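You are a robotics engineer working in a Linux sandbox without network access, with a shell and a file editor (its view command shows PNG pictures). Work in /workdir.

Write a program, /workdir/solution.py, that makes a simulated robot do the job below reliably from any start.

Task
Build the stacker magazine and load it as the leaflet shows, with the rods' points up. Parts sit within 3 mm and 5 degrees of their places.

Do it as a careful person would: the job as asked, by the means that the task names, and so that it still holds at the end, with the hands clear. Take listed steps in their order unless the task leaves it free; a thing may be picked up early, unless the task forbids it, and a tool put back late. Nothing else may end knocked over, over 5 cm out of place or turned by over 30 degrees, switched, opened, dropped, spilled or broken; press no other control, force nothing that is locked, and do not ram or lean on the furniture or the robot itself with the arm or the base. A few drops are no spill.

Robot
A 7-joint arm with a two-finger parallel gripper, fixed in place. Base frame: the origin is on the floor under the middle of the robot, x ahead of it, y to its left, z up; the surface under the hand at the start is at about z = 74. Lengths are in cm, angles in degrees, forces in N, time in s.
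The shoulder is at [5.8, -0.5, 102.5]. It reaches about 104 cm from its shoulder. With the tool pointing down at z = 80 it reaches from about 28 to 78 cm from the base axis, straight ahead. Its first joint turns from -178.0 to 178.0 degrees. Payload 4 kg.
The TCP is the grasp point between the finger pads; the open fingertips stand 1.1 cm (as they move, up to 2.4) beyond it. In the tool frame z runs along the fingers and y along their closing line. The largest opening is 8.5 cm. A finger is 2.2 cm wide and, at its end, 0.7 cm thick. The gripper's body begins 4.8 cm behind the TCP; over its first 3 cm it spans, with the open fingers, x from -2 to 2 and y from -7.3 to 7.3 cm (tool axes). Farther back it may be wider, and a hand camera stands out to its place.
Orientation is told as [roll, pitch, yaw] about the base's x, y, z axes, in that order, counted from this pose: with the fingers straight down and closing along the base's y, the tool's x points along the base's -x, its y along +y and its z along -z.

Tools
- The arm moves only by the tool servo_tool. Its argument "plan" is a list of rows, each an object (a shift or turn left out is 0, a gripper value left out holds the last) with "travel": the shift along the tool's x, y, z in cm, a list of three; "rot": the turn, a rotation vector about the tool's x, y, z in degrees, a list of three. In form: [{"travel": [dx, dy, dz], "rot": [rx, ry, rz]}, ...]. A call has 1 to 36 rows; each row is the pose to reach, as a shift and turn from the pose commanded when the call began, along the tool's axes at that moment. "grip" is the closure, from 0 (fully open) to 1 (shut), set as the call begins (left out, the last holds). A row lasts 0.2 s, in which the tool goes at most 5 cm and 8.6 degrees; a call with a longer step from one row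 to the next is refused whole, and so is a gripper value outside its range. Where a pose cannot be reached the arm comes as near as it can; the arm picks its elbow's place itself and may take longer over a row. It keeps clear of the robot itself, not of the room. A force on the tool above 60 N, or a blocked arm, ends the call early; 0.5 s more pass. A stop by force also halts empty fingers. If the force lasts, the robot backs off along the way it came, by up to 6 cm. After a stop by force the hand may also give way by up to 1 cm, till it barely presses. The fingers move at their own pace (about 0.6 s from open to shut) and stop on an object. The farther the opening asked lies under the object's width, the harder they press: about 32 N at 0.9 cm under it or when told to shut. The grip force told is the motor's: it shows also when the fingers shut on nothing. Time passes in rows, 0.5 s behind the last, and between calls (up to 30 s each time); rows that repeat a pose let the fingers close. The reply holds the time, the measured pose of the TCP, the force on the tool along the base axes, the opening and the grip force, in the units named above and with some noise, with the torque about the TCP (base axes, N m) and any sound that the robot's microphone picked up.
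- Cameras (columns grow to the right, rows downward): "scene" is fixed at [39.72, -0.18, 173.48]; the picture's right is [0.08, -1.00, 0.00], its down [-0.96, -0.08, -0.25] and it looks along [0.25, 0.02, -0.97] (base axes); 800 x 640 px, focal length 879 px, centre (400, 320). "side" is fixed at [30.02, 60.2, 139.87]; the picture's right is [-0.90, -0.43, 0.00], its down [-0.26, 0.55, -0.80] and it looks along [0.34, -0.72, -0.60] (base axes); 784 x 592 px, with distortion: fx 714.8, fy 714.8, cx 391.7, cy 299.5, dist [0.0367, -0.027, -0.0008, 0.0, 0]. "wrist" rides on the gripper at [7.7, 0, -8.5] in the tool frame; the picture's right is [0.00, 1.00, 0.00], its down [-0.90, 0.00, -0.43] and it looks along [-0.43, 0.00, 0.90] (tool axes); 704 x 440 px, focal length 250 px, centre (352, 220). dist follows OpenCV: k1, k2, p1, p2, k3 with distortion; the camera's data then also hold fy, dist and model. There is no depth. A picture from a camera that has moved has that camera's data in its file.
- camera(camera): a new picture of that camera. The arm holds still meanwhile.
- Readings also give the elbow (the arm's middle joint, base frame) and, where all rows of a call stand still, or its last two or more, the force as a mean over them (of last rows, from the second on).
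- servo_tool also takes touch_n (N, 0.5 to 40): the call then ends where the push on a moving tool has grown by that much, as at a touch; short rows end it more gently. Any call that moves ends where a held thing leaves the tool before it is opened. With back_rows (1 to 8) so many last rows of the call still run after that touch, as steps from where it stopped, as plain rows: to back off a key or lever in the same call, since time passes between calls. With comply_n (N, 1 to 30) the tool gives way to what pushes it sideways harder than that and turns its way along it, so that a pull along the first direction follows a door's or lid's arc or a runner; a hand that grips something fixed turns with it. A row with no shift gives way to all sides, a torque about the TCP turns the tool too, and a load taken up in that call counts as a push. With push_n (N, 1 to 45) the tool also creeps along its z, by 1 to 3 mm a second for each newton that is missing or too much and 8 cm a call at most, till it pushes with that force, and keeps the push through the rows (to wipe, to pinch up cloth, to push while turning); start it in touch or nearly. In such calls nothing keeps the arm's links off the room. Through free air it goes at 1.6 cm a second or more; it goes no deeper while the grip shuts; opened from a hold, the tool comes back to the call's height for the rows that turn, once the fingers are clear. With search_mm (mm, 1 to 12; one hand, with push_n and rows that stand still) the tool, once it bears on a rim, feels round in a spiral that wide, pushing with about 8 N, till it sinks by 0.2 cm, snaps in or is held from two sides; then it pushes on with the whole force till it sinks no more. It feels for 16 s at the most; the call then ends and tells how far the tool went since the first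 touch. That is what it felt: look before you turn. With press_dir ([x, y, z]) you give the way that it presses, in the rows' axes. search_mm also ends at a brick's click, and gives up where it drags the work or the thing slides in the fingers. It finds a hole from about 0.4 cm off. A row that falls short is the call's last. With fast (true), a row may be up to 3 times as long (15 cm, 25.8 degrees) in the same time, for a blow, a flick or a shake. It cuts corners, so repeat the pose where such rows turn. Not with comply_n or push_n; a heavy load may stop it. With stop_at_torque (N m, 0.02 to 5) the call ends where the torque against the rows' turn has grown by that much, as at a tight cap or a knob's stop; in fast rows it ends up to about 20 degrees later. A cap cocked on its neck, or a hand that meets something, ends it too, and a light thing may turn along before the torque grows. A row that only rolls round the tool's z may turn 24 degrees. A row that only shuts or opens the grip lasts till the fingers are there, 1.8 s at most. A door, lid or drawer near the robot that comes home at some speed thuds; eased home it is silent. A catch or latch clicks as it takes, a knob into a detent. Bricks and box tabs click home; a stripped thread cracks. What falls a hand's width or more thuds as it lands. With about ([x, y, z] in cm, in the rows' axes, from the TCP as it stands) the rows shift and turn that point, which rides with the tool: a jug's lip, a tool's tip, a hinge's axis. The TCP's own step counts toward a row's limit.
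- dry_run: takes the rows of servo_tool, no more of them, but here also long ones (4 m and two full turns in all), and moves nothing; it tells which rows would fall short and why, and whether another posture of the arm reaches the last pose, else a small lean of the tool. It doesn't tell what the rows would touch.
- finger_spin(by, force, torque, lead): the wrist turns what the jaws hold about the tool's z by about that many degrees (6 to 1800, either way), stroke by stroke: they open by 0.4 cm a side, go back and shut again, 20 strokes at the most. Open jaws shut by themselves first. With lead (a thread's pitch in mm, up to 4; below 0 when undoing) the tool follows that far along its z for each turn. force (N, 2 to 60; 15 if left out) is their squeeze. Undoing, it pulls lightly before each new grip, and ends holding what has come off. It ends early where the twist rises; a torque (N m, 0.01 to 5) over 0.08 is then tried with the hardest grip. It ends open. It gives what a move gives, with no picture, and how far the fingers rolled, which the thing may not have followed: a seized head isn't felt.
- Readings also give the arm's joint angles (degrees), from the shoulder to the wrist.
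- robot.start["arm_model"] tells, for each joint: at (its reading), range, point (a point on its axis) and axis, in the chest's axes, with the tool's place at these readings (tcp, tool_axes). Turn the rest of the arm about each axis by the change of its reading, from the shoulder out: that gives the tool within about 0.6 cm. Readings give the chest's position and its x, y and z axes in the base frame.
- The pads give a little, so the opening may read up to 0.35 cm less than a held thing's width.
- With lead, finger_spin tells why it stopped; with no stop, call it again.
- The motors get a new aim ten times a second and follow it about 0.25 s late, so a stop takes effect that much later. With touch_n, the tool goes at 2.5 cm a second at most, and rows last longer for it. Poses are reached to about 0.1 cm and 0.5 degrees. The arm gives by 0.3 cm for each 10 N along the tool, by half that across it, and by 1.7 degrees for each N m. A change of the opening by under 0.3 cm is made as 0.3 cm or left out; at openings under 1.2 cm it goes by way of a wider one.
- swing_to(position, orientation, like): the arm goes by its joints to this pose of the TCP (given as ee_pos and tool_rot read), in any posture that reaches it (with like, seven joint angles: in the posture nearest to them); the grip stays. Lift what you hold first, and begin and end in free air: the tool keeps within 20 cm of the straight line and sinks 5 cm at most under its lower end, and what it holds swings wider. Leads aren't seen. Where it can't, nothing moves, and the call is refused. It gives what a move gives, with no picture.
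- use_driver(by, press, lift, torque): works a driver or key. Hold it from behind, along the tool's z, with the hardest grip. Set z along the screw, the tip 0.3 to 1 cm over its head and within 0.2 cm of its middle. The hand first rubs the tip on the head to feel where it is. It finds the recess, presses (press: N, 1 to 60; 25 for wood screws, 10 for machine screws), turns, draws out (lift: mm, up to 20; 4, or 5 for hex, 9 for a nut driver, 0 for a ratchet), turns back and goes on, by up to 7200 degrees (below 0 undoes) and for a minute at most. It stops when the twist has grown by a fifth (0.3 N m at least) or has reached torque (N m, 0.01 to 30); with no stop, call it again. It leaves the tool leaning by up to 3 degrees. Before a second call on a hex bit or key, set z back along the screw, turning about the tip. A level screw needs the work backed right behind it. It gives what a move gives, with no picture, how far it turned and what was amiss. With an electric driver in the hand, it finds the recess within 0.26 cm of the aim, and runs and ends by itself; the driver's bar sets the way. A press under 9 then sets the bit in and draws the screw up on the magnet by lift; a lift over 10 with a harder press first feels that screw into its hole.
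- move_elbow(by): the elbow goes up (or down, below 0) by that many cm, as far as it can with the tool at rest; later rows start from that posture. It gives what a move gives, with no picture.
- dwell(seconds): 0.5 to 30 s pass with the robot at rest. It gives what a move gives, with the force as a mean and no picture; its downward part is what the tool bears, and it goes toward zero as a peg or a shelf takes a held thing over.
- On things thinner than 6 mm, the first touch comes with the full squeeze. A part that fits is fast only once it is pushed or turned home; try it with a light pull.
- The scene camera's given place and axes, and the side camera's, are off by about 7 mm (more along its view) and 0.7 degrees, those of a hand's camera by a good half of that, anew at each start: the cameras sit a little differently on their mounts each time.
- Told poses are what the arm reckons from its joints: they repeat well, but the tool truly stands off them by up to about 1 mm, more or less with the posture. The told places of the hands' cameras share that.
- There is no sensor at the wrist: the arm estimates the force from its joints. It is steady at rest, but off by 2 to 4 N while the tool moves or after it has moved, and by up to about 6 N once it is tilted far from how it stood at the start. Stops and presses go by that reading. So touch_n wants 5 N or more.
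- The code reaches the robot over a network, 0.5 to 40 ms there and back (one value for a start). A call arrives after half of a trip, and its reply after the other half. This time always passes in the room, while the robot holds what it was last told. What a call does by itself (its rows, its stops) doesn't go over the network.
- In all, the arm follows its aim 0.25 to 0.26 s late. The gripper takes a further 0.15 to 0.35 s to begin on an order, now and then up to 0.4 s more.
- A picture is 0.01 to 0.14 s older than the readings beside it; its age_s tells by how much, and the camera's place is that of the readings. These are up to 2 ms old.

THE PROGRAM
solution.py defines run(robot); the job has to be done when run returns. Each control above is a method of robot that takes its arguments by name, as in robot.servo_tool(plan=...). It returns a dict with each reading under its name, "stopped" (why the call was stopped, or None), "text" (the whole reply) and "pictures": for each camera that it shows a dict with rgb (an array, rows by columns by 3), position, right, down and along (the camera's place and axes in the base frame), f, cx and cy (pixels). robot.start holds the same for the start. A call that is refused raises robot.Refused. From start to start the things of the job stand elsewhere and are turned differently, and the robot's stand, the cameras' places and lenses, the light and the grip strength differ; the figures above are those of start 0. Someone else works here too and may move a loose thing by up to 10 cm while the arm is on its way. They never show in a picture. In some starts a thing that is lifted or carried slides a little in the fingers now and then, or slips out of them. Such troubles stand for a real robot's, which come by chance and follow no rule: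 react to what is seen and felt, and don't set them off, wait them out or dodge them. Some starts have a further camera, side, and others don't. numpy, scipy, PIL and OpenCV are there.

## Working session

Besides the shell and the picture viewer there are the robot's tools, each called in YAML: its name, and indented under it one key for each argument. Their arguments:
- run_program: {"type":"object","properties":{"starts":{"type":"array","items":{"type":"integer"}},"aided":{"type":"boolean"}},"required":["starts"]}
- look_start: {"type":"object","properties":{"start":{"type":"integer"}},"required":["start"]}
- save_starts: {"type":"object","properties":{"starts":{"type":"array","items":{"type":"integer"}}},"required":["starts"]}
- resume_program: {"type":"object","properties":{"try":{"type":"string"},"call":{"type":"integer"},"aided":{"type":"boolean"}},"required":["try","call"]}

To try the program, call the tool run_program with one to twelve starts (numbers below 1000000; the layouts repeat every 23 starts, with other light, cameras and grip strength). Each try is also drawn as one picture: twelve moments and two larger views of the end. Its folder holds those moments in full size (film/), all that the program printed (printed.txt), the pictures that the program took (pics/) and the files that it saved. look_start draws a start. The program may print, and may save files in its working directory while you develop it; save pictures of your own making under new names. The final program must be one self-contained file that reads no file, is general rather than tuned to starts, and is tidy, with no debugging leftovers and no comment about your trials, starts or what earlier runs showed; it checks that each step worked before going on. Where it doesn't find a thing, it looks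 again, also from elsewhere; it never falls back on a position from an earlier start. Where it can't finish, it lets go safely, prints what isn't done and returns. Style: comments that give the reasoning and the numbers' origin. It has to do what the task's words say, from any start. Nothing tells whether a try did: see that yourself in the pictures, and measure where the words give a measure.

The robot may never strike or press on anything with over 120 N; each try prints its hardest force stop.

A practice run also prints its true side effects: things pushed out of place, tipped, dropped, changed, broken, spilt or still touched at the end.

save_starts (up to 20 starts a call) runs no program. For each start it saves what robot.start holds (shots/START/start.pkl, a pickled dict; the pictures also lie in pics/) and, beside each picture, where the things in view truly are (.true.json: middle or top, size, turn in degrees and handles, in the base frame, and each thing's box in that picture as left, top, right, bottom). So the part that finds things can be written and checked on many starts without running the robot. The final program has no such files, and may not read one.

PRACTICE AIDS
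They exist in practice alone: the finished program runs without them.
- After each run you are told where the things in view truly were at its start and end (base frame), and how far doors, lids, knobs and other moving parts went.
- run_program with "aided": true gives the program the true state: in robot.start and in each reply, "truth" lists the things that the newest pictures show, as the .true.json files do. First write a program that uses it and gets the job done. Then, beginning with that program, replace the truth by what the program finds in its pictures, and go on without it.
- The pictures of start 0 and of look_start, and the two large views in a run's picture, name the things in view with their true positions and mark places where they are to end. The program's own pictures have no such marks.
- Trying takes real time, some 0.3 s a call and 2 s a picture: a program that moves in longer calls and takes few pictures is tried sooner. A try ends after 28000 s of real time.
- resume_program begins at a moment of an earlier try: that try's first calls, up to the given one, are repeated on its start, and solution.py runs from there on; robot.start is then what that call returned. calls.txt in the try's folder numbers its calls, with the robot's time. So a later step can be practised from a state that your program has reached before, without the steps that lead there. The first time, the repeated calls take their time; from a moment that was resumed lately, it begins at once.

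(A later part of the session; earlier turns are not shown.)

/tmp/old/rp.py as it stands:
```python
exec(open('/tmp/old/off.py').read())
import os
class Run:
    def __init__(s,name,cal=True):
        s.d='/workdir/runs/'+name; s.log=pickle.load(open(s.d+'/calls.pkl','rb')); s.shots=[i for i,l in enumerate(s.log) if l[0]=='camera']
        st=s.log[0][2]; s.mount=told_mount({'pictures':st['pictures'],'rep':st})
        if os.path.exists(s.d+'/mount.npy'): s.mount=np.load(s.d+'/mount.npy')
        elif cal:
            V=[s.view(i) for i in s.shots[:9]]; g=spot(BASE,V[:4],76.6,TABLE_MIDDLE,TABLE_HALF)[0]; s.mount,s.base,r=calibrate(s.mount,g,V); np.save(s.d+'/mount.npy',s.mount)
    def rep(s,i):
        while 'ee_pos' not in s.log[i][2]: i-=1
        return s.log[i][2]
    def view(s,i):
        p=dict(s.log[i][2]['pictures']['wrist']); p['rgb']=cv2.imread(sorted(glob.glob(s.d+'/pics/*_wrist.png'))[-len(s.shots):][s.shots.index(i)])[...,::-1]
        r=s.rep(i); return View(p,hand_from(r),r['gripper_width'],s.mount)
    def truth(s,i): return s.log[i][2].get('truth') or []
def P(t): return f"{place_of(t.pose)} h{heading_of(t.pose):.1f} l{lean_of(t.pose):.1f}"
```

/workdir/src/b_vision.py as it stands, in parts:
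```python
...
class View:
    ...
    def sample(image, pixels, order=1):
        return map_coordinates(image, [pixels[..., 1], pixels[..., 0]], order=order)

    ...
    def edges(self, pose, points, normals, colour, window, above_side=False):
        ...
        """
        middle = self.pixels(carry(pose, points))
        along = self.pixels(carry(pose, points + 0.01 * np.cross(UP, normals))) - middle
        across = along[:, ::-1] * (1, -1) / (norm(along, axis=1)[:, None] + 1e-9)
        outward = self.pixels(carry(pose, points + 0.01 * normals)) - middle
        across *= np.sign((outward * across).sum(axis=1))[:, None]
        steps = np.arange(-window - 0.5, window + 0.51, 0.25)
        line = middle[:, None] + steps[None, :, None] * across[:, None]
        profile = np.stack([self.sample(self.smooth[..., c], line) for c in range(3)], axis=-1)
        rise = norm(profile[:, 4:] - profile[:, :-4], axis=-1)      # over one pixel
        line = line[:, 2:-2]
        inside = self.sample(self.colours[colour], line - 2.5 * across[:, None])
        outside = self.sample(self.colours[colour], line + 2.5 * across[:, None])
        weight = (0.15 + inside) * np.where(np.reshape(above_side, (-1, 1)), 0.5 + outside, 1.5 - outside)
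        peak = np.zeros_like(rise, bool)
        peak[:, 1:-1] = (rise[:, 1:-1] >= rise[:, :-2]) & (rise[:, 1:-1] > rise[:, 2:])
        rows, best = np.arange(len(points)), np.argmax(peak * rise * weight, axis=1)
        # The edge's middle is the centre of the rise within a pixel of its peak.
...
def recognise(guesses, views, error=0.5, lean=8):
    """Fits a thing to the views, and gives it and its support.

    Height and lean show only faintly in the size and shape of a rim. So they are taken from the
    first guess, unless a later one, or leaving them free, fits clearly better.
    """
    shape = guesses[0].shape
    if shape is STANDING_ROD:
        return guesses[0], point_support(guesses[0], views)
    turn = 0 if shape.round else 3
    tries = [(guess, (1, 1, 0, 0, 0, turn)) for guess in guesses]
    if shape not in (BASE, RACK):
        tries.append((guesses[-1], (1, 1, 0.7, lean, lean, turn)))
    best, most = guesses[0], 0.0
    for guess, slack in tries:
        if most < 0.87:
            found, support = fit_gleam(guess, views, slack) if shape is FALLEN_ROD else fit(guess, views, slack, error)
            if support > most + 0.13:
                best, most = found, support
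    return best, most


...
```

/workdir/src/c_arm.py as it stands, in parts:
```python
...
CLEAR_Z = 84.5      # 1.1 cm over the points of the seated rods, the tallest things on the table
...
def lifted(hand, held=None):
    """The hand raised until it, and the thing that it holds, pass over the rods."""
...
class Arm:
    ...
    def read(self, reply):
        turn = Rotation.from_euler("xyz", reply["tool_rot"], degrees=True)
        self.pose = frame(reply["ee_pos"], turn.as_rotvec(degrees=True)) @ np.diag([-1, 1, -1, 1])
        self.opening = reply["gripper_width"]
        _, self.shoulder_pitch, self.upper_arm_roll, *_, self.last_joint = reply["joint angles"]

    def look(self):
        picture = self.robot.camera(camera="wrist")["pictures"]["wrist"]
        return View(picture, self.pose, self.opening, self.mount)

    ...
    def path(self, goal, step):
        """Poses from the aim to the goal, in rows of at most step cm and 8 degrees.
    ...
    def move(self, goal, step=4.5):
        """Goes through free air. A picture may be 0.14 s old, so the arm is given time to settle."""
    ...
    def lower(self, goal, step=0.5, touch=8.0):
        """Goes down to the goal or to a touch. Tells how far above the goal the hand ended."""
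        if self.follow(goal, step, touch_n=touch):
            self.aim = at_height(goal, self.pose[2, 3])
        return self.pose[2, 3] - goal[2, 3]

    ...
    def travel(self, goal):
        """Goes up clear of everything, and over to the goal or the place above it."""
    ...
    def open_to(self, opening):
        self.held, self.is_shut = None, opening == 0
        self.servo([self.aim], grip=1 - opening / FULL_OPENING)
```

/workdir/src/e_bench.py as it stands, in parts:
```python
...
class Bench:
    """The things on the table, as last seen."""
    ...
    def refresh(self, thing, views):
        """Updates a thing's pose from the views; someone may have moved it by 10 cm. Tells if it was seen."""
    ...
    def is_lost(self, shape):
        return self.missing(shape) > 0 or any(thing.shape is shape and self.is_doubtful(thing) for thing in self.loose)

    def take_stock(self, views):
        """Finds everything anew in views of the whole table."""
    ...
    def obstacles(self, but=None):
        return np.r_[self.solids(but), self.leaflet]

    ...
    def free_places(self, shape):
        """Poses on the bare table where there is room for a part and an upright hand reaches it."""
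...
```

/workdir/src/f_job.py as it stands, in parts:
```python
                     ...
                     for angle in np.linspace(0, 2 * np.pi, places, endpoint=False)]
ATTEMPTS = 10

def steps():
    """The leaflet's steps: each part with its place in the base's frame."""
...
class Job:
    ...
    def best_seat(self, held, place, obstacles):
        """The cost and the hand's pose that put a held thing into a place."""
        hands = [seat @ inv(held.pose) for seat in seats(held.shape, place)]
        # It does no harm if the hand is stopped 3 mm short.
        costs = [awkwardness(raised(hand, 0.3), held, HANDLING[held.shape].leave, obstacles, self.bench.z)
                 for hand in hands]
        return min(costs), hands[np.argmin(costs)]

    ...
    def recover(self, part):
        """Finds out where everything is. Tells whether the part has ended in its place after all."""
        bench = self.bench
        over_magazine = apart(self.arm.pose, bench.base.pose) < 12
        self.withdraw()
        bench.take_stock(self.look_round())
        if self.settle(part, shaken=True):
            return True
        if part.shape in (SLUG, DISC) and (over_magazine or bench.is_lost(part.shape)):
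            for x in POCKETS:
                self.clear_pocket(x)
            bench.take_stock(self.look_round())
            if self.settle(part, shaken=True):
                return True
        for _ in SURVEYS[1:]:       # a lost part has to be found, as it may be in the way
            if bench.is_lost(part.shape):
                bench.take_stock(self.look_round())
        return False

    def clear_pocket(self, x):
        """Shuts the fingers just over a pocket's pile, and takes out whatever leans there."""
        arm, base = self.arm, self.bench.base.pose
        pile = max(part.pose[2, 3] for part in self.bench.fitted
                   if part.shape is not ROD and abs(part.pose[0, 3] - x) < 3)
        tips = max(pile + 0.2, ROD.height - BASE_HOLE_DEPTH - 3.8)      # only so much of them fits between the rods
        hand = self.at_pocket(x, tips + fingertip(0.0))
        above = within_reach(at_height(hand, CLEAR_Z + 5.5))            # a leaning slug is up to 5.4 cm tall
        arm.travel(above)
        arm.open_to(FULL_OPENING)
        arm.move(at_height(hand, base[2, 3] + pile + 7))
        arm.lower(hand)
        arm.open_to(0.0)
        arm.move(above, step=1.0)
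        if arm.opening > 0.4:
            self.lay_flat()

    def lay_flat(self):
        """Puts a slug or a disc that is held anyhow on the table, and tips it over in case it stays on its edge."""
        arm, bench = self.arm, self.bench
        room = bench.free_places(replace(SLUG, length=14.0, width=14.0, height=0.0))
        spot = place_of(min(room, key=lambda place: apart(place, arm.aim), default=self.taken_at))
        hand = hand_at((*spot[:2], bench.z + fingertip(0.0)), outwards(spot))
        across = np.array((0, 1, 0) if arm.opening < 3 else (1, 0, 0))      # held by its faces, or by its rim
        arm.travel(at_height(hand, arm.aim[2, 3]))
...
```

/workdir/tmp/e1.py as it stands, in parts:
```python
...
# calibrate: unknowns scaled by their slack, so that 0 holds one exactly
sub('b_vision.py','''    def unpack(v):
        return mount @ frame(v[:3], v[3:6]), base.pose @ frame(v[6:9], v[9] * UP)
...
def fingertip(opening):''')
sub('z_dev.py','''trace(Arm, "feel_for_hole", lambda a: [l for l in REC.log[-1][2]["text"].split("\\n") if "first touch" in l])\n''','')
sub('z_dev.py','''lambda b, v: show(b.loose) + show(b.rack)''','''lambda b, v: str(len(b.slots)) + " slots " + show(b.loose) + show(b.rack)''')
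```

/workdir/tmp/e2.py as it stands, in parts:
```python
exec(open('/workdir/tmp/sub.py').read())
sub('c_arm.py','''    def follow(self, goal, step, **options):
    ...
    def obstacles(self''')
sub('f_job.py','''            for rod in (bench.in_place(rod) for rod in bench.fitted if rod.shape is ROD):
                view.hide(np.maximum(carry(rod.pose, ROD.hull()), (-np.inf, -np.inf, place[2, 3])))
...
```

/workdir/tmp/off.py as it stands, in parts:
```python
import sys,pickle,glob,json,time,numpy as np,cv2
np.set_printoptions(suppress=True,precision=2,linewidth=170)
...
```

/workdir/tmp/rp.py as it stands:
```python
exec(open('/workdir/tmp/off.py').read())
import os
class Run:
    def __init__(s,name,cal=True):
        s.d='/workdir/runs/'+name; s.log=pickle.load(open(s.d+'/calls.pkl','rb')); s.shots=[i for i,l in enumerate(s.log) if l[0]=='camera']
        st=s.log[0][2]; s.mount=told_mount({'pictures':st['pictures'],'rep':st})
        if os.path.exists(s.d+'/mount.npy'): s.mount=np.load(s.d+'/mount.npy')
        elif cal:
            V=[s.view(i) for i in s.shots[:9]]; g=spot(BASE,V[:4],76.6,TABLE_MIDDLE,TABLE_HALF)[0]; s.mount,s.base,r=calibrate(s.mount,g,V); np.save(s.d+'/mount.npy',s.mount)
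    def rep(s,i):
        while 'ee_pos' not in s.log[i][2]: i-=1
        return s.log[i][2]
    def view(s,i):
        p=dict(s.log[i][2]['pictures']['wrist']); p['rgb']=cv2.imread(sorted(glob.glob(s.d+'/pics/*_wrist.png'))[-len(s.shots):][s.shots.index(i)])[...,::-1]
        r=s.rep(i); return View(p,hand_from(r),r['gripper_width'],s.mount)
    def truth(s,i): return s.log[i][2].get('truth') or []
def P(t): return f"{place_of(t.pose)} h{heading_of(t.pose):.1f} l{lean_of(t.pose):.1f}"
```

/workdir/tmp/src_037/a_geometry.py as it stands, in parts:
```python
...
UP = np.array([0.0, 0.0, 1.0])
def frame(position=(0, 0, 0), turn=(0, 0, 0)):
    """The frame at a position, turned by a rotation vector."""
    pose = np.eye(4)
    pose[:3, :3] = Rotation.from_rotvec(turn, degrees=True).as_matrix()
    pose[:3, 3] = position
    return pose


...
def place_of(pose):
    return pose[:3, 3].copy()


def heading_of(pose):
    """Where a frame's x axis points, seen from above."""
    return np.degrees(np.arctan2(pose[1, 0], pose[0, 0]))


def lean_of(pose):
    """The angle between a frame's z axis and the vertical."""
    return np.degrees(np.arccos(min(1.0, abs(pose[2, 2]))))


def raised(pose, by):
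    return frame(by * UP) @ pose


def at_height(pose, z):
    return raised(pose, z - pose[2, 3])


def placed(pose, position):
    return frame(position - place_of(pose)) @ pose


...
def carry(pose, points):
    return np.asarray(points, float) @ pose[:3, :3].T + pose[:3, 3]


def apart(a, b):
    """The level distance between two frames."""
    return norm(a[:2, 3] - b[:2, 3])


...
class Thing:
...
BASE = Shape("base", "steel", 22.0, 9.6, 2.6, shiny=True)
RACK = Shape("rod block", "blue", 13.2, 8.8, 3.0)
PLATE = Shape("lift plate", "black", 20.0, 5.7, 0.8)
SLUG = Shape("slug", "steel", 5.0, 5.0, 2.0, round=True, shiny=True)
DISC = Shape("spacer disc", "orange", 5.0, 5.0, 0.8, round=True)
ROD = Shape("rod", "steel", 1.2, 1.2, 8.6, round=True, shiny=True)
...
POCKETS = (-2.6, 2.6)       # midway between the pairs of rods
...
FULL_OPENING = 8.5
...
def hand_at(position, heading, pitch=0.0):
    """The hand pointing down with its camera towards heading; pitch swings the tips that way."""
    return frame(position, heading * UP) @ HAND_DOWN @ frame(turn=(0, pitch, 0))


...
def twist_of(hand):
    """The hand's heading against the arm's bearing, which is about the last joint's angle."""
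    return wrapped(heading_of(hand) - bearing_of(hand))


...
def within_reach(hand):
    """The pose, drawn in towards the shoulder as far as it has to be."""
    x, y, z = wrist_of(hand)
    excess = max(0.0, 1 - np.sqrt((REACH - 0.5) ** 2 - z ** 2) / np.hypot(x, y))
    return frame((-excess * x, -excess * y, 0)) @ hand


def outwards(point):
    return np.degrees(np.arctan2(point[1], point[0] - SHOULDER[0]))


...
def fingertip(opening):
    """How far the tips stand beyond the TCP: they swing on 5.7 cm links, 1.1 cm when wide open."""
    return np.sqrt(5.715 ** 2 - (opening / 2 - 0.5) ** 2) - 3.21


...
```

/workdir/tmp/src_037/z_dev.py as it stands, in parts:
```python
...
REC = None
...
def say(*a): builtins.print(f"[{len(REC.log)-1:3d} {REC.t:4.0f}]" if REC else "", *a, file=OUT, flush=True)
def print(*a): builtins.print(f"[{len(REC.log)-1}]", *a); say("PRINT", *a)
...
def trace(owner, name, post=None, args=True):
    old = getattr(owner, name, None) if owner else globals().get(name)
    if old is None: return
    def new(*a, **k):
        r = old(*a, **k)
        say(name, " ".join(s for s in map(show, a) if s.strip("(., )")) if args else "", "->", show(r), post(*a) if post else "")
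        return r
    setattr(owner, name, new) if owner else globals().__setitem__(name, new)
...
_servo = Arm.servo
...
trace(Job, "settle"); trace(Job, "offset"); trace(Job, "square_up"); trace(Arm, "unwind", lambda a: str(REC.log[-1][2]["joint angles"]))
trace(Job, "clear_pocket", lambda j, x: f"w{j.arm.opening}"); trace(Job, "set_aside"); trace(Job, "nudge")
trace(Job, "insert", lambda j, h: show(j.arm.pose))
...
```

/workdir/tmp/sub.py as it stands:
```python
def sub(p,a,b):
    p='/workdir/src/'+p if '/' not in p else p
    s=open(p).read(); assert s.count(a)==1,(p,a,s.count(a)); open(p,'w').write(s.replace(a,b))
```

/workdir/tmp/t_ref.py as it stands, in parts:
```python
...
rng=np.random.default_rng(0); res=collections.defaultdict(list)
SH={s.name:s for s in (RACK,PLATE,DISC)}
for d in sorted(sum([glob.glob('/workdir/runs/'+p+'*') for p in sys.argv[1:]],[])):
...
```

```bash
cd /workdir && cp -r src tmp/src_038 && cat > tmp/t_plate.py <<'E'
# replays the plate's searches and refreshes of aided runs, against the truth
exec(open('/workdir/tmp/rp.py').read())
import re
def tp(R,ids):
    c=[t for k in ids for t in R.truth(k) if t['name']=='lift plate']
    return c[-1] if c else None
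def cmp(th,t):
    tilt=min(t['tilt'],180-t['tilt']); e=norm(carry(th.pose,(0,0,-.4))-t['centre']); dl=abs(lean_of(th.pose)-tilt)
    return ('ok' if e<.55 and dl<4 else f"BAD(e{e:.1f} l{lean_of(th.pose):.0f}/{tilt})")
for d in sorted(sum([glob.glob('/workdir/runs/'+p+'*') for p in sys.argv[1:]],[])):
    R=Run(os.path.basename(d)); b=Bench(); V=[R.view(i) for i in R.shots[:4]]
    q=re.findall(r'base@\[([^\]]*)\]h(-?\d+)',open(d+'/log.txt').read())[1]
    b.base=Thing(BASE,frame([float(x) for x in q[0].split()],float(q[1])*UP)); b.z=b.base.pose[2,3]-BASE.height
    b.take_stock(V); b.fitted=list(steps())[:6]; out=[os.path.basename(d)]; seen={}; t0=time.time(); on=False; last=0
    for l in open(d+'/log.txt'):
        m=re.match(r'\[ *(\d+) +\d+\] (.*)',l)
        if not m: continue
        i,t=int(m[1]),m[2]
        if t.startswith('INJ lift') or 'plate slipped' in t: on=True
        if not on: continue
        if t.startswith('take_stock'):
            ids=[k for k in R.shots if k<=i][-4:]; T=tp(R,ids)
            if not T: continue
            key=('s',*T['centre']); seen[key]=seen.get(key,0)+1
            if seen[key]>3: continue
            b.take_stock([R.view(k) for k in ids]); pl=[x for x in b.loose if x.shape is PLATE]
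            out.append(f"S{i}(t{min(T['tilt'],180-T['tilt'])}):"+(cmp(pl[0],T) if pl else 'NONE'))
        if t.startswith('refresh lift') and R.log[i][0]=='camera' and i>last+3:
            last=i; T=tp(R,[i]); pl=[x for x in b.loose if x.shape is PLATE]
            if not T or not pl or norm(place_of(pl[0].pose)-T['centre'])>6: continue
            key=('r',*T['centre']); seen[key]=seen.get(key,0)+1
            if seen[key]>2: continue
            ok=b.refresh(pl[0],[R.view(i)]); out.append(f"r{i}:"+(cmp(pl[0],T) if ok else 'UNSEEN'))
    print(' '.join(out),'%.0fs'%(time.time()-t0),flush=True)
E
(python tmp/t_plate.py 038_start2 > tmp/o1.txt & python tmp/t_plate.py 038_start3 > tmp/o2.txt; wait); cat tmp/o1.txt tmp/o2.txt; python tmp/t_ref.py 037_start299
```

```text
038_start2004 S172(t0):ok r185:ok S207(t34):ok r217:ok S240(t90):NONE S255(t90):NONE S264(t90):NONE 49s
038_start2991 S172(t12):NONE S189(t12):ok r192:ok r201:UNSEEN S210(t12):ok S225(t12):BAD(e0.4 l0/12) S234(t12):ok r237:UNSEEN 29s
038_start2995 S169(t0):ok r180:ok S214(t35):BAD(e0.1 l31/35) r224:BAD(e0.1 l31/35) S247(t14):ok r257:ok 12s
038_start3006 S169(t18):ok r180:ok S203(t0):ok r214:ok S238(t29):ok r249:ok 12s
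038_start3010 S170(t0):ok r184:ok S207(t14):ok r217:ok S240(t21):BAD(e0.3 l0/21) r250:UNSEEN S259(t21):BAD(e0.3 l0/21) S276(t21):BAD(e0.7 l1/21) r287:ok r483:ok 29s
038_start3011 S172(t0):BAD(e0.8 l7/0) r183:BAD(e0.7 l2/0) r187:BAD(e0.7 l2/0) S198(t0):ok r219:ok S237(t0):ok r247:ok S286(t20):ok r299:ok 24s
rod block 93 unseen 0 <.87 48 mean sup 0.862 off>.1 0 off>.2 0 z>.2 0 []
lift plate 48 unseen 3 <.87 3 mean sup 0.949 off>.1 0 off>.2 0 z>.2 0 []
spacer disc 99 unseen 0 <.87 0 mean sup 0.970 off>.1 0 off>.2 0 z>.2 0 []
```

```bash
cd /workdir && python - <<'E'
exec(open('tmp/sub.py').read())
sub('b_vision.py','''    if shape not in (BASE, RACK):
        tries.append((guesses[-1], (1, 1, 0.7, lean, lean, turn)))
''','''    if shape not in (BASE, RACK):
        rolls = (0, -25, 25) if shape is PLATE else (0,)    # the plate may lie with one long edge on something
        tries += [(Thing(shape, guesses[-1].pose @ frame(turn=(roll, 0, 0))), (1, 1, 0.7, lean, lean, turn))
                  for roll in rolls]
''')
E
(python tmp/t_plate.py 038_start2 > tmp/o1.txt & python tmp/t_plate.py 038_start3 > tmp/o2.txt; wait); cat tmp/o1.txt tmp/o2.txt
python - <<'E'
exec(open('/workdir/tmp/sub.py').read())
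sub('b_vision.py','''        profile = np.stack([self.sample(self.smooth[..., c], line) for c in range(3)], axis=-1)
''','''        # The colour's map decides only where the edge is as faint as the grain, as in a shadow.
        layers = (*self.smooth.transpose(2, 0, 1), 15 * self.colours[colour])
        profile = np.stack([self.sample(layer, line) for layer in layers], axis=-1)
''')
E
(python tmp/t_plate.py 038_start2 > tmp/o1.txt & python tmp/t_plate.py 038_start3 > tmp/o2.txt; wait); cat tmp/o1.txt tmp/o2.txt; python tmp/t_ref.py 037_start299
```

```text
038_start2004 S172(t0):ok r185:ok S207(t34):ok r217:ok S240(t90):NONE S255(t90):NONE S264(t90):NONE 53s
038_start2991 S172(t12):ok S189(t12):ok r192:ok r201:UNSEEN S210(t12):ok S225(t12):BAD(e0.4 l0/12) S234(t12):ok r237:UNSEEN 31s
038_start2995 S169(t0):ok r180:ok S214(t35):BAD(e0.1 l31/35) r224:BAD(e0.1 l31/35) S247(t14):ok r257:ok 12s
038_start3006 S169(t18):ok r180:ok S203(t0):ok r214:ok S238(t29):ok r249:ok 12s
038_start3010 S170(t0):ok r184:ok S207(t14):ok r217:ok S240(t21):BAD(e0.3 l0/21) r250:ok S259(t21):BAD(e0.3 l0/21) S276(t21):BAD(e0.7 l1/21) r287:ok r483:ok 30s
038_start3011 S172(t0):BAD(e0.8 l7/0) r183:BAD(e0.7 l2/0) r187:BAD(e0.7 l2/0) S198(t0):ok r219:ok S237(t0):ok r247:ok S286(t20):ok r299:ok 26s
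038_start2004 S172(t0):ok r185:ok S207(t34):ok r217:ok S240(t90):NONE S255(t90):NONE S264(t90):NONE 62s
038_start2991 S172(t12):ok S189(t12):ok r192:ok r201:ok S210(t12):ok S225(t12):ok S234(t12):ok r237:ok 24s
038_start2995 S169(t0):ok r180:ok S214(t35):BAD(e0.1 l31/35) r224:BAD(e0.1 l31/35) S247(t14):ok r257:ok 12s
038_start3006 S169(t18):ok r180:ok S203(t0):ok r214:ok S238(t29):ok r249:ok 13s
038_start3010 S170(t0):ok r184:ok S207(t14):ok r217:ok S240(t21):BAD(e0.3 l0/21) r250:ok S259(t21):BAD(e0.3 l0/21) S276(t21):BAD(e0.7 l1/21) r287:ok r483:ok 35s
038_start3011 S172(t0):BAD(e0.8 l7/0) r183:BAD(e0.7 l2/0) r187:BAD(e0.7 l2/0) S198(t0):ok r219:ok S237(t0):ok r247:ok S286(t20):ok r299:ok 31s
rod block 93 unseen 0 <.87 42 mean sup 0.872 off>.1 0 off>.2 0 z>.2 0 []
lift plate 48 unseen 0 <.87 0 mean sup 0.980 off>.1 0 off>.2 0 z>.2 0 []
spacer disc 99 unseen 0 <.87 0 mean sup 0.964 off>.1 0 off>.2 0 z>.2 0 []
```

```bash
cd /workdir && sed -n '/INJ/,$p' runs/038_start3011/log.txt | cut -c1-170 | grep -v "look_round\|settle" | head -40; sed -i 's/for s in (RACK,PLATE,DISC)/for s in (RACK,PLATE,DISC,SLUG,BASE)/' tmp/t_ref.py; sed -i 's#sorted(glob.glob(./workdir/src/\[a-f\]_\*.py.))#sorted(glob.glob(os.environ.get("SRC","/workdir/src")+"/[a-f]_*.py"))#; s/^import sys,pickle/import os,sys,pickle/' tmp/off.py; head -4 tmp/off.py; (SRC=tmp/src_038 python tmp/t_ref.py 037_start300 037_start301 > tmp/o1.txt &  python tmp/t_ref.py 037_start300 037_start301 > tmp/o2.txt; wait); cat tmp/o1.txt tmp/o2.txt
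```

```text
[157  299] INJ lift plate [ 2.39 -2.76  8.72]
[160  302] STATE [('plate', [46.7, -0.2, 74.4], -90.0, 0)]
[161  303] PRINT the lift plate slipped out of the fingers; looking again
[172  318] NOW [('plate', [46.7, -0.2, 74.4], -90.0, 0)]
[172  318] take_stock  -> None 0 slots [0, 0, 0, 0]()
[180  343] offset lift plate@[0.  0.  0.8]h0l0.0 -> inf 
[180  343] choose  -> lift plate@[46.35 -0.27 73.25]h90l6.6 
[183  348] refresh lift plate@[46.69 -0.26 74.73]h90l1.9 -> True sup 0.98 TRUE [46.7, -0.2, 74.4] y-90.0 t0
[185  349] refresh lift plate@[46.67 -0.25 74.73]h90l1.9 -> True sup 0.92 TRUE [46.7, -0.2, 74.4] y-90.0 t0
[185  349] nudge lift plate@[46.67 -0.25 74.73]h90l1.9 -> None 
[187  351] refresh lift plate@[46.69 -0.25 74.73]h90l1.9 -> True sup 0.92 TRUE [46.7, -0.2, 74.4] y-90.0 t0
[187  351] nudge lift plate@[46.69 -0.25 74.73]h90l1.9 -> None 
[189  353] refresh lift plate@[46.69 -0.25 74.74]h90l1.9 -> True sup 0.93 TRUE [46.7, -0.2, 74.4] y-90.0 t0
[189  353] nudge lift plate@[46.69 -0.25 74.74]h90l1.9 -> None 
[189  353] PRINT the lift plate is not seen well or can't be reached; looking again
[198  364] NOW [('plate', [46.7, -0.2, 74.4], -90.0, 0)]
[198  364] take_stock  -> None 0 slots [0, 0, 0, 0]()
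[205  378] offset lift plate@[0.  0.  0.8]h0l0.0 -> inf 
[205  378] choose  -> lift plate@[46.9  -0.14 74.79]h-90l0.6 
[208  385] refresh lift plate@[46.49 -0.22 74.68]h-90l6.7 -> True sup 0.62 TRUE [46.7, -0.2, 74.4] y-90.0 t0
[210  388] refresh lift plate@[46.5  -0.3  74.62]h-91l6.3 -> True sup 0.69 TRUE [46.7, -0.2, 74.4] y-90.0 t0
[217  404] nudge lift plate@[44.51 -0.27 74.42]h-91l6.3 -> None 
[219  408] refresh lift plate@[45.74 -0.29 74.78]h-92l0.0 -> True sup 0.92 TRUE [45.7, -0.3, 74.4] y-92.0 t0
[221  413] refresh lift plate@[45.74 -0.32 74.78]h-92l0.0 -> True sup 1.00 TRUE [45.7, -0.3, 74.4] y-92.0 t0
[228  441] nudge lift plate@[45.36 -9.31 74.78]h-92l0.0 -> None 
[228  441] PRINT the lift plate is not seen well or can't be reached; looking again
[237  452] NOW [('plate', [45.4, -9.0, 74.4], -94.0, 0)]
[237  452] take_stock  -> None 0 slots [0, 0, 0, 0]()
[244  465] offset lift plate@[0.  0.  0.8]h0l0.0 -> inf 
[244  465] choose  -> lift plate@[45.38 -8.94 74.74]h-94l0.4 
[247  471] refresh lift plate@[45.42 -8.98 74.78]h-94l0.0 -> True sup 0.97 TRUE [45.4, -9.0, 74.4] y-94.0 t0
[249  475] refresh lift plate@[45.42 -8.94 74.78]h-94l0.0 -> True sup 0.98 TRUE [45.4, -9.0, 74.4] y-94.0 t0
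[249  475] refresh lift plate@[45.42 -8.97 74.78]h-94l0.0 -> True sup 0.97 TRUE [45.4, -9.0, 74.4] y-94.0 t0
[253  481] take  -> None w5.68
[260  498] set_aside  -> None 
[260  498] choose  -> lift plate@[32.   -2.   74.78]h90l0.0 
[263  501] refresh lift plate@[32.12 -1.94 74.78]h90l0.0 -> True sup 0.90 TRUE [32.1, -2.0, 74.4] y90.0 t0
[265  505] refresh lift plate@[32.13 -1.91 74.78]h90l0.0 -> True sup 0.97 TRUE [32.1, -2.0, 74.4] y90.0 t0
[265  505] refresh lift plate@[32.12 -1.92 74.78]h90l0.0 -> True sup 0.94 TRUE [32.1, -2.0, 74.4] y90.0 t0
[269  511] take  -> None w5.68
import os,sys,pickle,glob,json,time,numpy as np,cv2
np.set_printoptions(suppress=True,precision=2,linewidth=170)
src=''.join(open(f).read() for f in sorted(glob.glob(os.environ.get("SRC","/workdir/src")+"/[a-f]_*.py")))
import types
rod block 126 unseen 0 <.87 72 mean sup 0.870 off>.1 0 off>.2 0 z>.2 0 []
base 276 unseen 36 <.87 129 mean sup 0.828 off>.1 0 off>.2 0 z>.2 0 []
slug 174 unseen 0 <.87 1 mean sup 0.973 off>.1 17 off>.2 0 z>.2 11 []
spacer disc 126 unseen 0 <.87 0 mean sup 0.981 off>.1 0 off>.2 0 z>.2 0 []
lift plate 27 unseen 0 <.87 0 mean sup 1.000 off>.1 0 off>.2 0 z>.2 0 []
rod block 126 unseen 0 <.87 60 mean sup 0.878 off>.1 0 off>.2 0 z>.2 0 []
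base 276 unseen 3 <.87 120 mean sup 0.847 off>.1 0 off>.2 0 z>.2 0 []
slug 174 unseen 0 <.87 0 mean sup 0.979 off>.1 16 off>.2 0 z>.2 8 []
spacer disc 126 unseen 0 <.87 0 mean sup 0.977 off>.1 0 off>.2 0 z>.2 0 []
lift plate 27 unseen 0 <.87 0 mean sup 0.985 off>.1 0 off>.2 0 z>.2 0 []
```

```bash
cd /workdir && python - <<'E'
exec(open('tmp/sub.py').read())
sub('f_job.py','''        if part.shape in (SLUG, DISC) and (over_magazine or bench.is_lost(part.shape)):
            for x in POCKETS:
                self.clear_pocket(x)
''','''        # What stands on its edge between the rods isn't recognised, so the fingers feel for it.
        if part.shape is not ROD and (bench.is_lost(part.shape) or over_magazine and part.shape.round):
            for x in POCKETS:
                self.clear_pocket(x, part.shape)
''')
sub('f_job.py','''    def clear_pocket(self, x):
        """Shuts the fingers just over a pocket's pile, and takes out whatever leans there."""
        arm, base = self.arm, self.bench.base.pose
        pile = max(part.pose[2, 3] for part in self.bench.fitted
                   if part.shape is not ROD and abs(part.pose[0, 3] - x) < 3)
''','''    def clear_pocket(self, x, shape):
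        """Shuts the fingers just over a pocket's pile, and takes out a part that leans there."""
        arm = self.arm
        pile = max((part.pose[2, 3] for part in self.bench.fitted
                    if part.shape is not ROD and abs(part.pose[0, 3] - x) < 3), default=0.0)
''')
sub('f_job.py','''        above = within_reach(at_height(hand, CLEAR_Z + 5.5))            # a leaning slug is up to 5.4 cm tall
        arm.travel(above)
        arm.open_to(FULL_OPENING)
        arm.move(at_height(hand, base[2, 3] + pile + 7))
        arm.lower(hand)
        arm.open_to(0.0)
        arm.move(above, step=1.0)
        if arm.opening > 0.4:
            self.lay_flat()

    def lay_flat(self):
        """Puts a slug or a disc that is held anyhow on the table, and tips it over in case it stays on its edge."""
        arm, bench = self.arm, self.bench
        room = bench.free_places(replace(SLUG, length=14.0, width=14.0, height=0.0))
        spot = place_of(min(room, key=lambda place: apart(place, arm.aim), default=self.taken_at))
        hand = hand_at((*spot[:2], bench.z + fingertip(0.0)), outwards(spot))
''','''        above = within_reach(at_height(hand, CLEAR_Z + 5.5))            # on its edge a part is up to 5.7 cm tall
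        arm.travel(above)
        arm.open_to(FULL_OPENING)
        arm.move(at_height(hand, CLEAR_Z + 2))
        arm.lower(hand)
        arm.open_to(0.0)
        arm.move(above, step=1.0)
        if arm.opening > 0.4:
            self.lay_flat(shape)

    def lay_flat(self, shape):
        """Puts a part that is held anyhow on the table, and tips it over in case it stays on its edge."""
        arm, bench = self.arm, self.bench
        room = bench.free_places(replace(shape, length=max(14.0, shape.length + 2), width=14.0))
        place = min(room, key=lambda place: apart(place, arm.aim), default=self.taken_at)
        hand = min((hand_at((*place[:2, 3], bench.z + fingertip(0.0)), heading_of(place) + turn) for turn in (0, 180)),
                   key=lambda hand: abs(twist_of(hand)))
''')
sub('f_job.py','ATTEMPTS = 10','ATTEMPTS = 12')
sub('z_dev.py','''trace(Job, "clear_pocket", lambda j, x: f"w{j.arm.opening}")''','''trace(Job, "clear_pocket", lambda j, x, s: f"w{j.arm.opening}")''')
E
cat > tmp/exp_edge.py <<'E'

# drops the plate so that it tips between the rod rows or just outside them
exec_src = None
_put = Job.put
LEFT = [3]
def plate_state(tag):
    say(tag, [(t["name"][-5:], t["centre"], t["yaw"], t["tilt"]) for t in REC.truth if t["name"][-5:] == "plate" or t["name"][-3:] == "rod" and t["tilt"] > 3])
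def put(job, part):
    arm, bench = job.arm, job.bench
    if part.shape is PLATE and LEFT[0]:
        LEFT[0] -= 1
        h = arm.held
        cost, hand = job.best_seat(h, bench.base.pose @ part.pose, bench.obstacles())
        if cost < np.inf:
            hand = placed(frame(turn=RNG.uniform(-2, 2) * UP) @ hand, place_of(hand) + (RNG.choice((-1, 1)) * RNG.uniform(1.15, 2.2), RNG.uniform(-4, 4), 0))
            arm.travel(within_reach(lifted(hand, h)))
            say("INJ", h.shape.name, carry(inv(bench.base.pose), place_of(arm.aim @ h.pose)))
            arm.held = None; _servo(arm, [arm.aim] * 4, grip=1 - (h.shape.width + 1) / 8.5); _servo(arm, [raised(arm.aim, 1)] * 3)
            arm.look(); plate_state("STATE")
            arm.held = h; arm.opening = 0; _servo(arm, [arm.aim], grip=1 - 4.5 / 8.5)
    return _put(job, part)
Job.put = put
trace(Job, "look_round", lambda j: plate_state("NOW") or "", args=False)
LAST_STEP = 7
E
sh tmp/mkexp.sh tmp/exp_edge.py
```

```text
1751 solution.py
```

run_program:
  starts: [2004,3010,2991,2995,3006,3002]
  aided: true

```text
start 2004: the program ran to its end; ended at 517 s after 284 calls; force stops 0; side effects: none; picture: runs/039_start2004/film.png
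truly, at the start (base frame, cm): guide rod middle [56.9, 29.2, 78.9], turned -77.0 degrees; guide rod middle [57.9, 24.7, 78.9], turned -77.0 degrees; guide rod middle [59.0, 20.2, 78.9], turned -77.0 degrees; guide rod middle [61.6, 30.3, 78.9], turned -77.0 degrees; guide rod middle [62.6, 25.8, 78.9], turned -77.0 degrees; guide rod middle [63.7, 21.3, 78.9], turned -77.0 degrees; lift plate middle [63.9, 4.5, 75.6], turned -96.0 degrees; sawn slug middle [53.2, 10.5, 75.0], turned -81.0 degrees; sawn slug middle [65.5, -12.8, 75.0], turned -8.0 degrees; spacer disc middle [77.5, -12.9, 75.6], turned -110.0 degrees; sawn slug middle [87.1, -20.6, 75.0], turned 134.0 degrees; sawn slug middle [65.2, -25.5, 75.0], turned 105.0 degrees; spacer disc middle [74.7, -20.7, 75.6], turned -110.0 degrees; magazine base middle [74.5, 5.0, 75.3], turned -90.0 degrees; pad rest middle [76.1, -16.8, 74.6], turned -110.0 degrees; rod block middle [60.3, 25.2, 75.5], turned -77.0 degrees
truly, at the end (base frame, cm): guide rod middle [76.3, -0.2, 79.1], turned -88.0 degrees; guide rod middle [76.3, 5.0, 79.1], turned -130.0 degrees; guide rod middle [76.3, 10.2, 79.1], turned -121.0 degrees; guide rod middle [72.7, -0.2, 79.1], turned -105.0 degrees; guide rod middle [72.7, 5.0, 79.1], turned -150.0 degrees; guide rod middle [72.7, 10.2, 79.1], turned -134.0 degrees; lift plate middle [74.5, 5.1, 77.0], turned -90.0 degrees; sawn slug middle [53.1, 10.5, 75.0], turned -82.0 degrees; sawn slug middle [65.5, -12.8, 75.0], turned -8.0 degrees; spacer disc middle [77.5, -12.9, 75.6], turned -110.0 degrees; sawn slug middle [87.1, -20.6, 75.0], turned 134.0 degrees; sawn slug middle [65.2, -25.5, 75.0], turned 105.0 degrees; spacer disc middle [74.7, -20.7, 75.6], turned -110.0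 degrees; magazine base middle [74.5, 5.0, 75.3], turned -90.0 degrees; plate rest middle [54.6, 5.8, 74.6], turned -125.0 degrees; rod block middle [60.3, 25.2, 75.5], turned -77.0 degrees
[162] the lift plate slipped out of the fingers; looking again
[212] the lift plate slipped out of the fingers; looking again
[246] the lift plate slipped out of the fingers; looking again
[283] The magazine is built and loaded.

start 3010: the program ran to its end; ended at 568 s after 306 calls; force stops 0; side effects: none; picture: runs/039_start3010/film.png
truly, at the start (base frame, cm): guide rod middle [61.8, 28.7, 78.9], turned -91.0 degrees; guide rod middle [61.7, 24.1, 78.9], turned -91.0 degrees; guide rod middle [61.6, 19.5, 78.9], turned -91.0 degrees; guide rod middle [66.6, 28.7, 78.9], turned -91.0 degrees; guide rod middle [66.5, 24.1, 78.9], turned -91.0 degrees; guide rod middle [66.4, 19.5, 78.9], turned -91.0 degrees; lift plate middle [50.5, 15.5, 75.1], turned 110.0 degrees; sawn slug middle [62.2, -26.1, 75.0], turned -109.0 degrees; sawn slug middle [54.9, -35.1, 75.0], turned -110.0 degrees; spacer disc middle [69.8, -22.7, 75.6], turned -82.0 degrees; sawn slug middle [77.4, -8.3, 75.0], turned 138.0 degrees; sawn slug middle [80.9, -17.2, 75.0], turned 58.0 degrees; spacer disc middle [71.0, -31.1, 75.6], turned -82.0 degrees; plate rest middle [52.5, 0.0, 74.6], turned -90.0 degrees; magazine base middle [64.5, 0.0, 75.3], turned -90.0 degrees; pad rest middle [70.4, -26.9, 74.6], turned -82.0 degrees
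truly, at the end (base frame, cm): guide rod middle [66.3, -5.2, 79.1], turned -165.0 degrees; guide rod middle [66.3, 0.0, 79.1], turned -90.0 degrees; guide rod middle [66.3, 5.2, 79.1], turned -135.0 degrees; guide rod middle [62.7, -5.2, 79.1], turned -120.0 degrees; guide rod middle [62.7, 0.0, 79.1], turned -148.0 degrees; guide rod middle [62.7, 5.2, 79.1], turned -150.0 degrees; lift plate middle [64.5, 0.0, 77.0], turned 90.0 degrees; sawn slug middle [62.2, -26.1, 75.0], turned -109.0 degrees; sawn slug middle [54.9, -35.1, 75.0], turned -110.0 degrees; spacer disc middle [69.8, -22.7, 75.6], turned -82.0 degrees; sawn slug middle [77.4, -8.3, 75.0], turned 138.0 degrees; sawn slug middle [80.9, -17.2, 75.0], turned 58.0 degrees; spacer disc middle [71.0, -31.1, 75.6], turned -82.0 degrees; magazine base middle [64.5, 0.0, 75.3], turned -90.0 degrees; plate rest middle [52.5, 0.0, 74.6], turned -90.0 degrees; rod block middle [64.1, 24.1, 75.5], turned -91.0 degrees
[159] the lift plate slipped out of the fingers; looking again
[193] the lift plate slipped out of the fingers; looking again
[228] the lift plate slipped out of the fingers; looking again
[305] The magazine is built and loaded.

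start 2991: the program ran to its end; ended at 530 s after 288 calls; force stops 0; side effects: none; picture: runs/039_start2991/film.png
truly, at the start (base frame, cm): guide rod middle [59.0, 36.0, 78.9], turned -101.0 degrees; guide rod middle [58.1, 31.5, 78.9], turned -101.0 degrees; guide rod middle [57.2, 27.0, 78.9], turned -101.0 degrees; guide rod middle [63.7, 35.1, 78.9], turned -101.0 degrees; guide rod middle [62.8, 30.6, 78.9], turned -101.0 degrees; guide rod middle [61.9, 26.1, 78.9], turned -101.0 degrees; lift plate middle [72.2, 2.9, 74.4], turned -78.0 degrees; sawn slug middle [42.4, -13.8, 75.0], turned -49.0 degrees; sawn slug middle [41.6, -25.6, 75.0], turned 93.0 degrees; spacer disc middle [60.9, -18.7, 75.6], turned -101.0 degrees; sawn slug middle [51.5, -15.3, 75.0], turned 45.0 degrees; sawn slug middle [72.8, -18.6, 75.0], turned 24.0 degrees; spacer disc middle [59.3, -27.0, 75.6], turned -101.0 degrees; plate rest middle [47.5, 5.0, 74.6], turned -90.0 degrees; magazine base middle [59.5, 5.0, 75.3], turned -90.0 degrees; pad rest middle [60.1, -22.8, 74.6], turned -101.0 degrees
truly, at the end (base frame, cm): guide rod middle [57.7, 10.2, 79.1], turned -112.0 degrees; guide rod middle [61.3, 5.0, 79.1], turned -88.0 degrees; guide rod middle [61.3, 10.2, 79.1], turned -120.0 degrees; guide rod middle [57.7, -0.2, 79.1], turned -135.0 degrees; guide rod middle [57.7, 5.0, 79.1], turned -150.0 degrees; guide rod middle [61.3, -0.2, 79.1], turned 165.0 degrees; lift plate middle [59.5, 5.1, 77.0], turned -90.0 degrees; sawn slug middle [42.4, -13.8, 75.0], turned -49.0 degrees; sawn slug middle [41.6, -25.6, 75.0], turned 93.0 degrees; spacer disc middle [60.9, -18.7, 75.6], turned -101.0 degrees; sawn slug middle [51.5,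 -15.3, 75.0], turned 45.0 degrees; sawn slug middle [72.8, -18.6, 75.0], turned 24.0 degrees; spacer disc middle [59.3, -27.0, 75.6], turned -101.0 degrees; magazine base middle [59.5, 5.0, 75.3], turned -90.0 degrees; plate rest middle [47.5, 5.0, 74.6], turned -90.0 degrees; rod block middle [60.4, 31.0, 75.5], turned -101.0 degrees
[161] the lift plate slipped out of the fingers; looking again
[195] the lift plate slipped out of the fingers; looking again
[216] the lift plate is not where it was; looking again
[248] the lift plate slipped out of the fingers; looking again
[287] The magazine is built and loaded.

start 2995: the program ran to its end; ended at 629 s after 331 calls; force stops 0; side effects: none; picture: runs/039_start2995/film.png
truly, at the start (base frame, cm): guide rod middle [48.1, 39.6, 78.9], turned -98.0 degrees; guide rod middle [47.5, 35.0, 78.9], turned -98.0 degrees; guide rod middle [46.9, 30.5, 78.9], turned -98.0 degrees; guide rod middle [52.9, 38.9, 78.9], turned -98.0 degrees; guide rod middle [52.2, 34.4, 78.9], turned -98.0 degrees; guide rod middle [51.6, 29.8, 78.9], turned -98.0 degrees; lift plate middle [46.0, 10.7, 75.6], turned -79.0 degrees; sawn slug middle [46.4, -7.3, 75.0], turned -175.0 degrees; sawn slug middle [52.5, -31.2, 75.0], turned 10.0 degrees; spacer disc middle [65.5, -11.3, 75.6], turned -94.0 degrees; sawn slug middle [56.3, -8.7, 75.0], turned -163.0 degrees; sawn slug middle [49.4, -19.3, 75.0], turned 62.0 degrees; spacer disc middle [65.0, -19.6, 75.6], turned -94.0 degrees; pad rest middle [65.2, -15.4, 74.6], turned -94.0 degrees; magazine base middle [59.5, 10.0, 75.3], turned -90.0 degrees; leaflet middle [86.2, 8.4, 87.3], turned -71.0 degrees
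truly, at the end (base frame, cm): guide rod middle [57.7, 10.0, 79.1], turned -135.0 degrees; guide rod middle [61.3, 10.0, 79.1], turned -90.0 degrees; guide rod middle [61.3, 15.2, 79.1], turned -120.0 degrees; guide rod middle [57.7, 4.8, 79.1], turned -134.0 degrees; guide rod middle [57.7, 15.2, 79.1], turned -135.0 degrees; guide rod middle [61.3, 4.8, 79.1], turned -104.0 degrees; lift plate middle [59.5, 10.0, 77.0], turned 90.0 degrees; sawn slug middle [46.4, -7.3, 75.0], turned -175.0 degrees; sawn slug middle [52.5, -31.2, 75.0], turned 10.0 degrees; spacer disc middle [65.6, -11.2, 75.6], turned -101.0 degrees; sawn slug middle [56.3, -8.7, 75.0], turned -163.0 degrees; sawn slug middle [49.4, -19.3, 75.0], turned 62.0 degrees; spacer disc middle [59.9, -16.7, 74.4], turned -63.0 degrees; magazine base middle [59.5, 10.0, 75.3], turned -90.0 degrees; plate rest middle [46.0, 10.7, 74.6], turned -79.0 degrees; leaflet middle [86.2, 8.4, 87.3], turned -71.0 degrees
[159] the lift plate slipped out of the fingers; looking again
[203] the lift plate slipped out of the fingers; looking again
[237] the lift plate slipped out of the fingers; looking again
[330] The magazine is built and loaded.

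start 3006: the program ran to its end; ended at 470 s after 259 calls; force stops 0; side effects: none; picture: runs/039_start3006/film.png
truly, at the start (base frame, cm): guide rod middle [63.7, 34.6, 78.9], turned -95.0 degrees; guide rod middle [63.3, 30.0, 78.9], turned -95.0 degrees; guide rod middle [62.9, 25.4, 78.9], turned -95.0 degrees; guide rod middle [68.5, 34.2, 78.9], turned -95.0 degrees; guide rod middle [68.1, 29.6, 78.9], turned -95.0 degrees; guide rod middle [67.7, 25.0, 78.9], turned -95.0 degrees; lift plate middle [51.3, 31.3, 74.4], turned -87.0 degrees; sawn slug middle [82.9, -10.7, 75.0], turned 31.0 degrees; sawn slug middle [76.2, 12.3, 75.0], turned -2.0 degrees; spacer disc middle [71.1, -6.4, 75.6], turned -127.0 degrees; sawn slug middle [42.3, -7.8, 75.0], turned 70.0 degrees; sawn slug middle [54.0, -27.0, 75.0], turned -61.0 degrees; spacer disc middle [66.0, -13.1, 75.6], turned -127.0 degrees; pad rest middle [68.6, -9.8, 74.6], turned -127.0 degrees; plate rest middle [52.5, 10.0, 74.6], turned -90.0 degrees; magazine base middle [64.5, 10.0, 75.3], turned -90.0 degrees
truly, at the end (base frame, cm): guide rod middle [62.7, 15.2, 79.1], turned -105.0 degrees; guide rod middle [66.3, 10.0, 79.1], turned -90.0 degrees; guide rod middle [66.3, 15.2, 79.1], turned -120.0 degrees; guide rod middle [62.7, 4.8, 79.1], turned -90.0 degrees; guide rod middle [62.7, 10.0, 79.1], turned -105.0 degrees; guide rod middle [66.3, 4.8, 79.1], turned -105.0 degrees; lift plate middle [64.5, 10.0, 77.0], turned -90.0 degrees; sawn slug middle [82.9, -10.7, 75.0], turned 31.0 degrees; sawn slug middle [76.2, 12.3, 75.0], turned -2.0 degrees; spacer disc middle [71.1, -6.4, 75.6], turned -127.0 degrees; sawn slug middle [42.3, -7.8, 75.0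], turned 70.0 degrees; sawn slug middle [54.0, -27.0, 75.0], turned -61.0 degrees; spacer disc middle [66.0, -13.1, 75.6], turned -127.0 degrees; magazine base middle [64.5, 10.0, 75.3], turned -90.0 degrees; plate rest middle [51.2, 11.1, 74.6], turned -90.0 degrees; rod block middle [65.7, 29.8, 75.5], turned -95.0 degrees
[160] the lift plate slipped out of the fingers; looking again
[194] the lift plate slipped out of the fingers; looking again
[258] The magazine is built and loaded.

start 3002: the program ran to its end; ended at 736 s after 389 calls; force stops 0; side effects: none; picture: runs/039_start3002/film.png
truly, at the start (base frame, cm): guide rod middle [51.3, 33.8, 78.9], turned -118.0 degrees; guide rod middle [49.1, 29.7, 78.9], turned -118.0 degrees; guide rod middle [47.0, 25.6, 78.9], turned -118.0 degrees; guide rod middle [55.5, 31.5, 78.9], turned -118.0 degrees; guide rod middle [53.4, 27.5, 78.9], turned -118.0 degrees; guide rod middle [51.2, 23.4, 78.9], turned -118.0 degrees; lift plate middle [43.0, 3.3, 75.6], turned -102.0 degrees; sawn slug middle [72.3, 3.1, 75.0], turned 177.0 degrees; sawn slug middle [55.0, -26.6, 75.0], turned 75.0 degrees; spacer disc middle [63.4, -18.0, 75.6], turned -89.0 degrees; sawn slug middle [54.6, -12.6, 75.0], turned 120.0 degrees; sawn slug middle [71.4, -33.3, 75.0], turned -151.0 degrees; spacer disc middle [63.7, -26.4, 75.6], turned -89.0 degrees; rod block middle [51.3, 28.6, 75.5], turned -118.0 degrees; plate rest middle [43.0, 3.3, 74.6], turned -102.0 degrees
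truly, at the end (base frame, cm): guide rod middle [57.7, 5.0, 79.1], turned -135.0 degrees; guide rod middle [61.3, -0.2, 79.1], turned 180.0 degrees; guide rod middle [61.3, 10.2, 79.1], turned -119.0 degrees; guide rod middle [57.7, -0.2, 79.1], turned -149.0 degrees; guide rod middle [57.7, 10.2, 79.1], turned -135.0 degrees; guide rod middle [61.3, 5.0, 79.1], turned -105.0 degrees; lift plate middle [59.5, 5.0, 77.0], turned 90.0 degrees; sawn slug middle [78.5, 1.2, 75.0], turned -170.0 degrees; sawn slug middle [55.0, -26.6, 75.0], turned 75.0 degrees; spacer disc middle [63.4, -18.0, 75.6], turned -89.0 degrees; sawn slug middle [54.6, -12.6, 75.0], turned 120.0 degrees; sawn slug middle [71.4, -33.3, 75.0], turned -151.0 degrees; spacer disc middle [63.7, -26.4, 75.6], turned -89.0 degrees; magazine base middle [59.5, 5.0, 75.3], turned -90.0 degrees; plate rest middle [43.0, 3.3, 74.6], turned -102.0 degrees; rod block middle [51.3, 28.6, 75.5], turned -118.0 degrees
[160] the lift plate slipped out of the fingers; looking again
[230] the lift plate slipped out of the fingers; looking again
[265] the lift plate is not seen well or can't be reached; looking again
[305] the lift plate is not seen well or can't be reached; looking again
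[339] the lift plate slipped out of the fingers; looking again
[388] The magazine is built and loaded.
```

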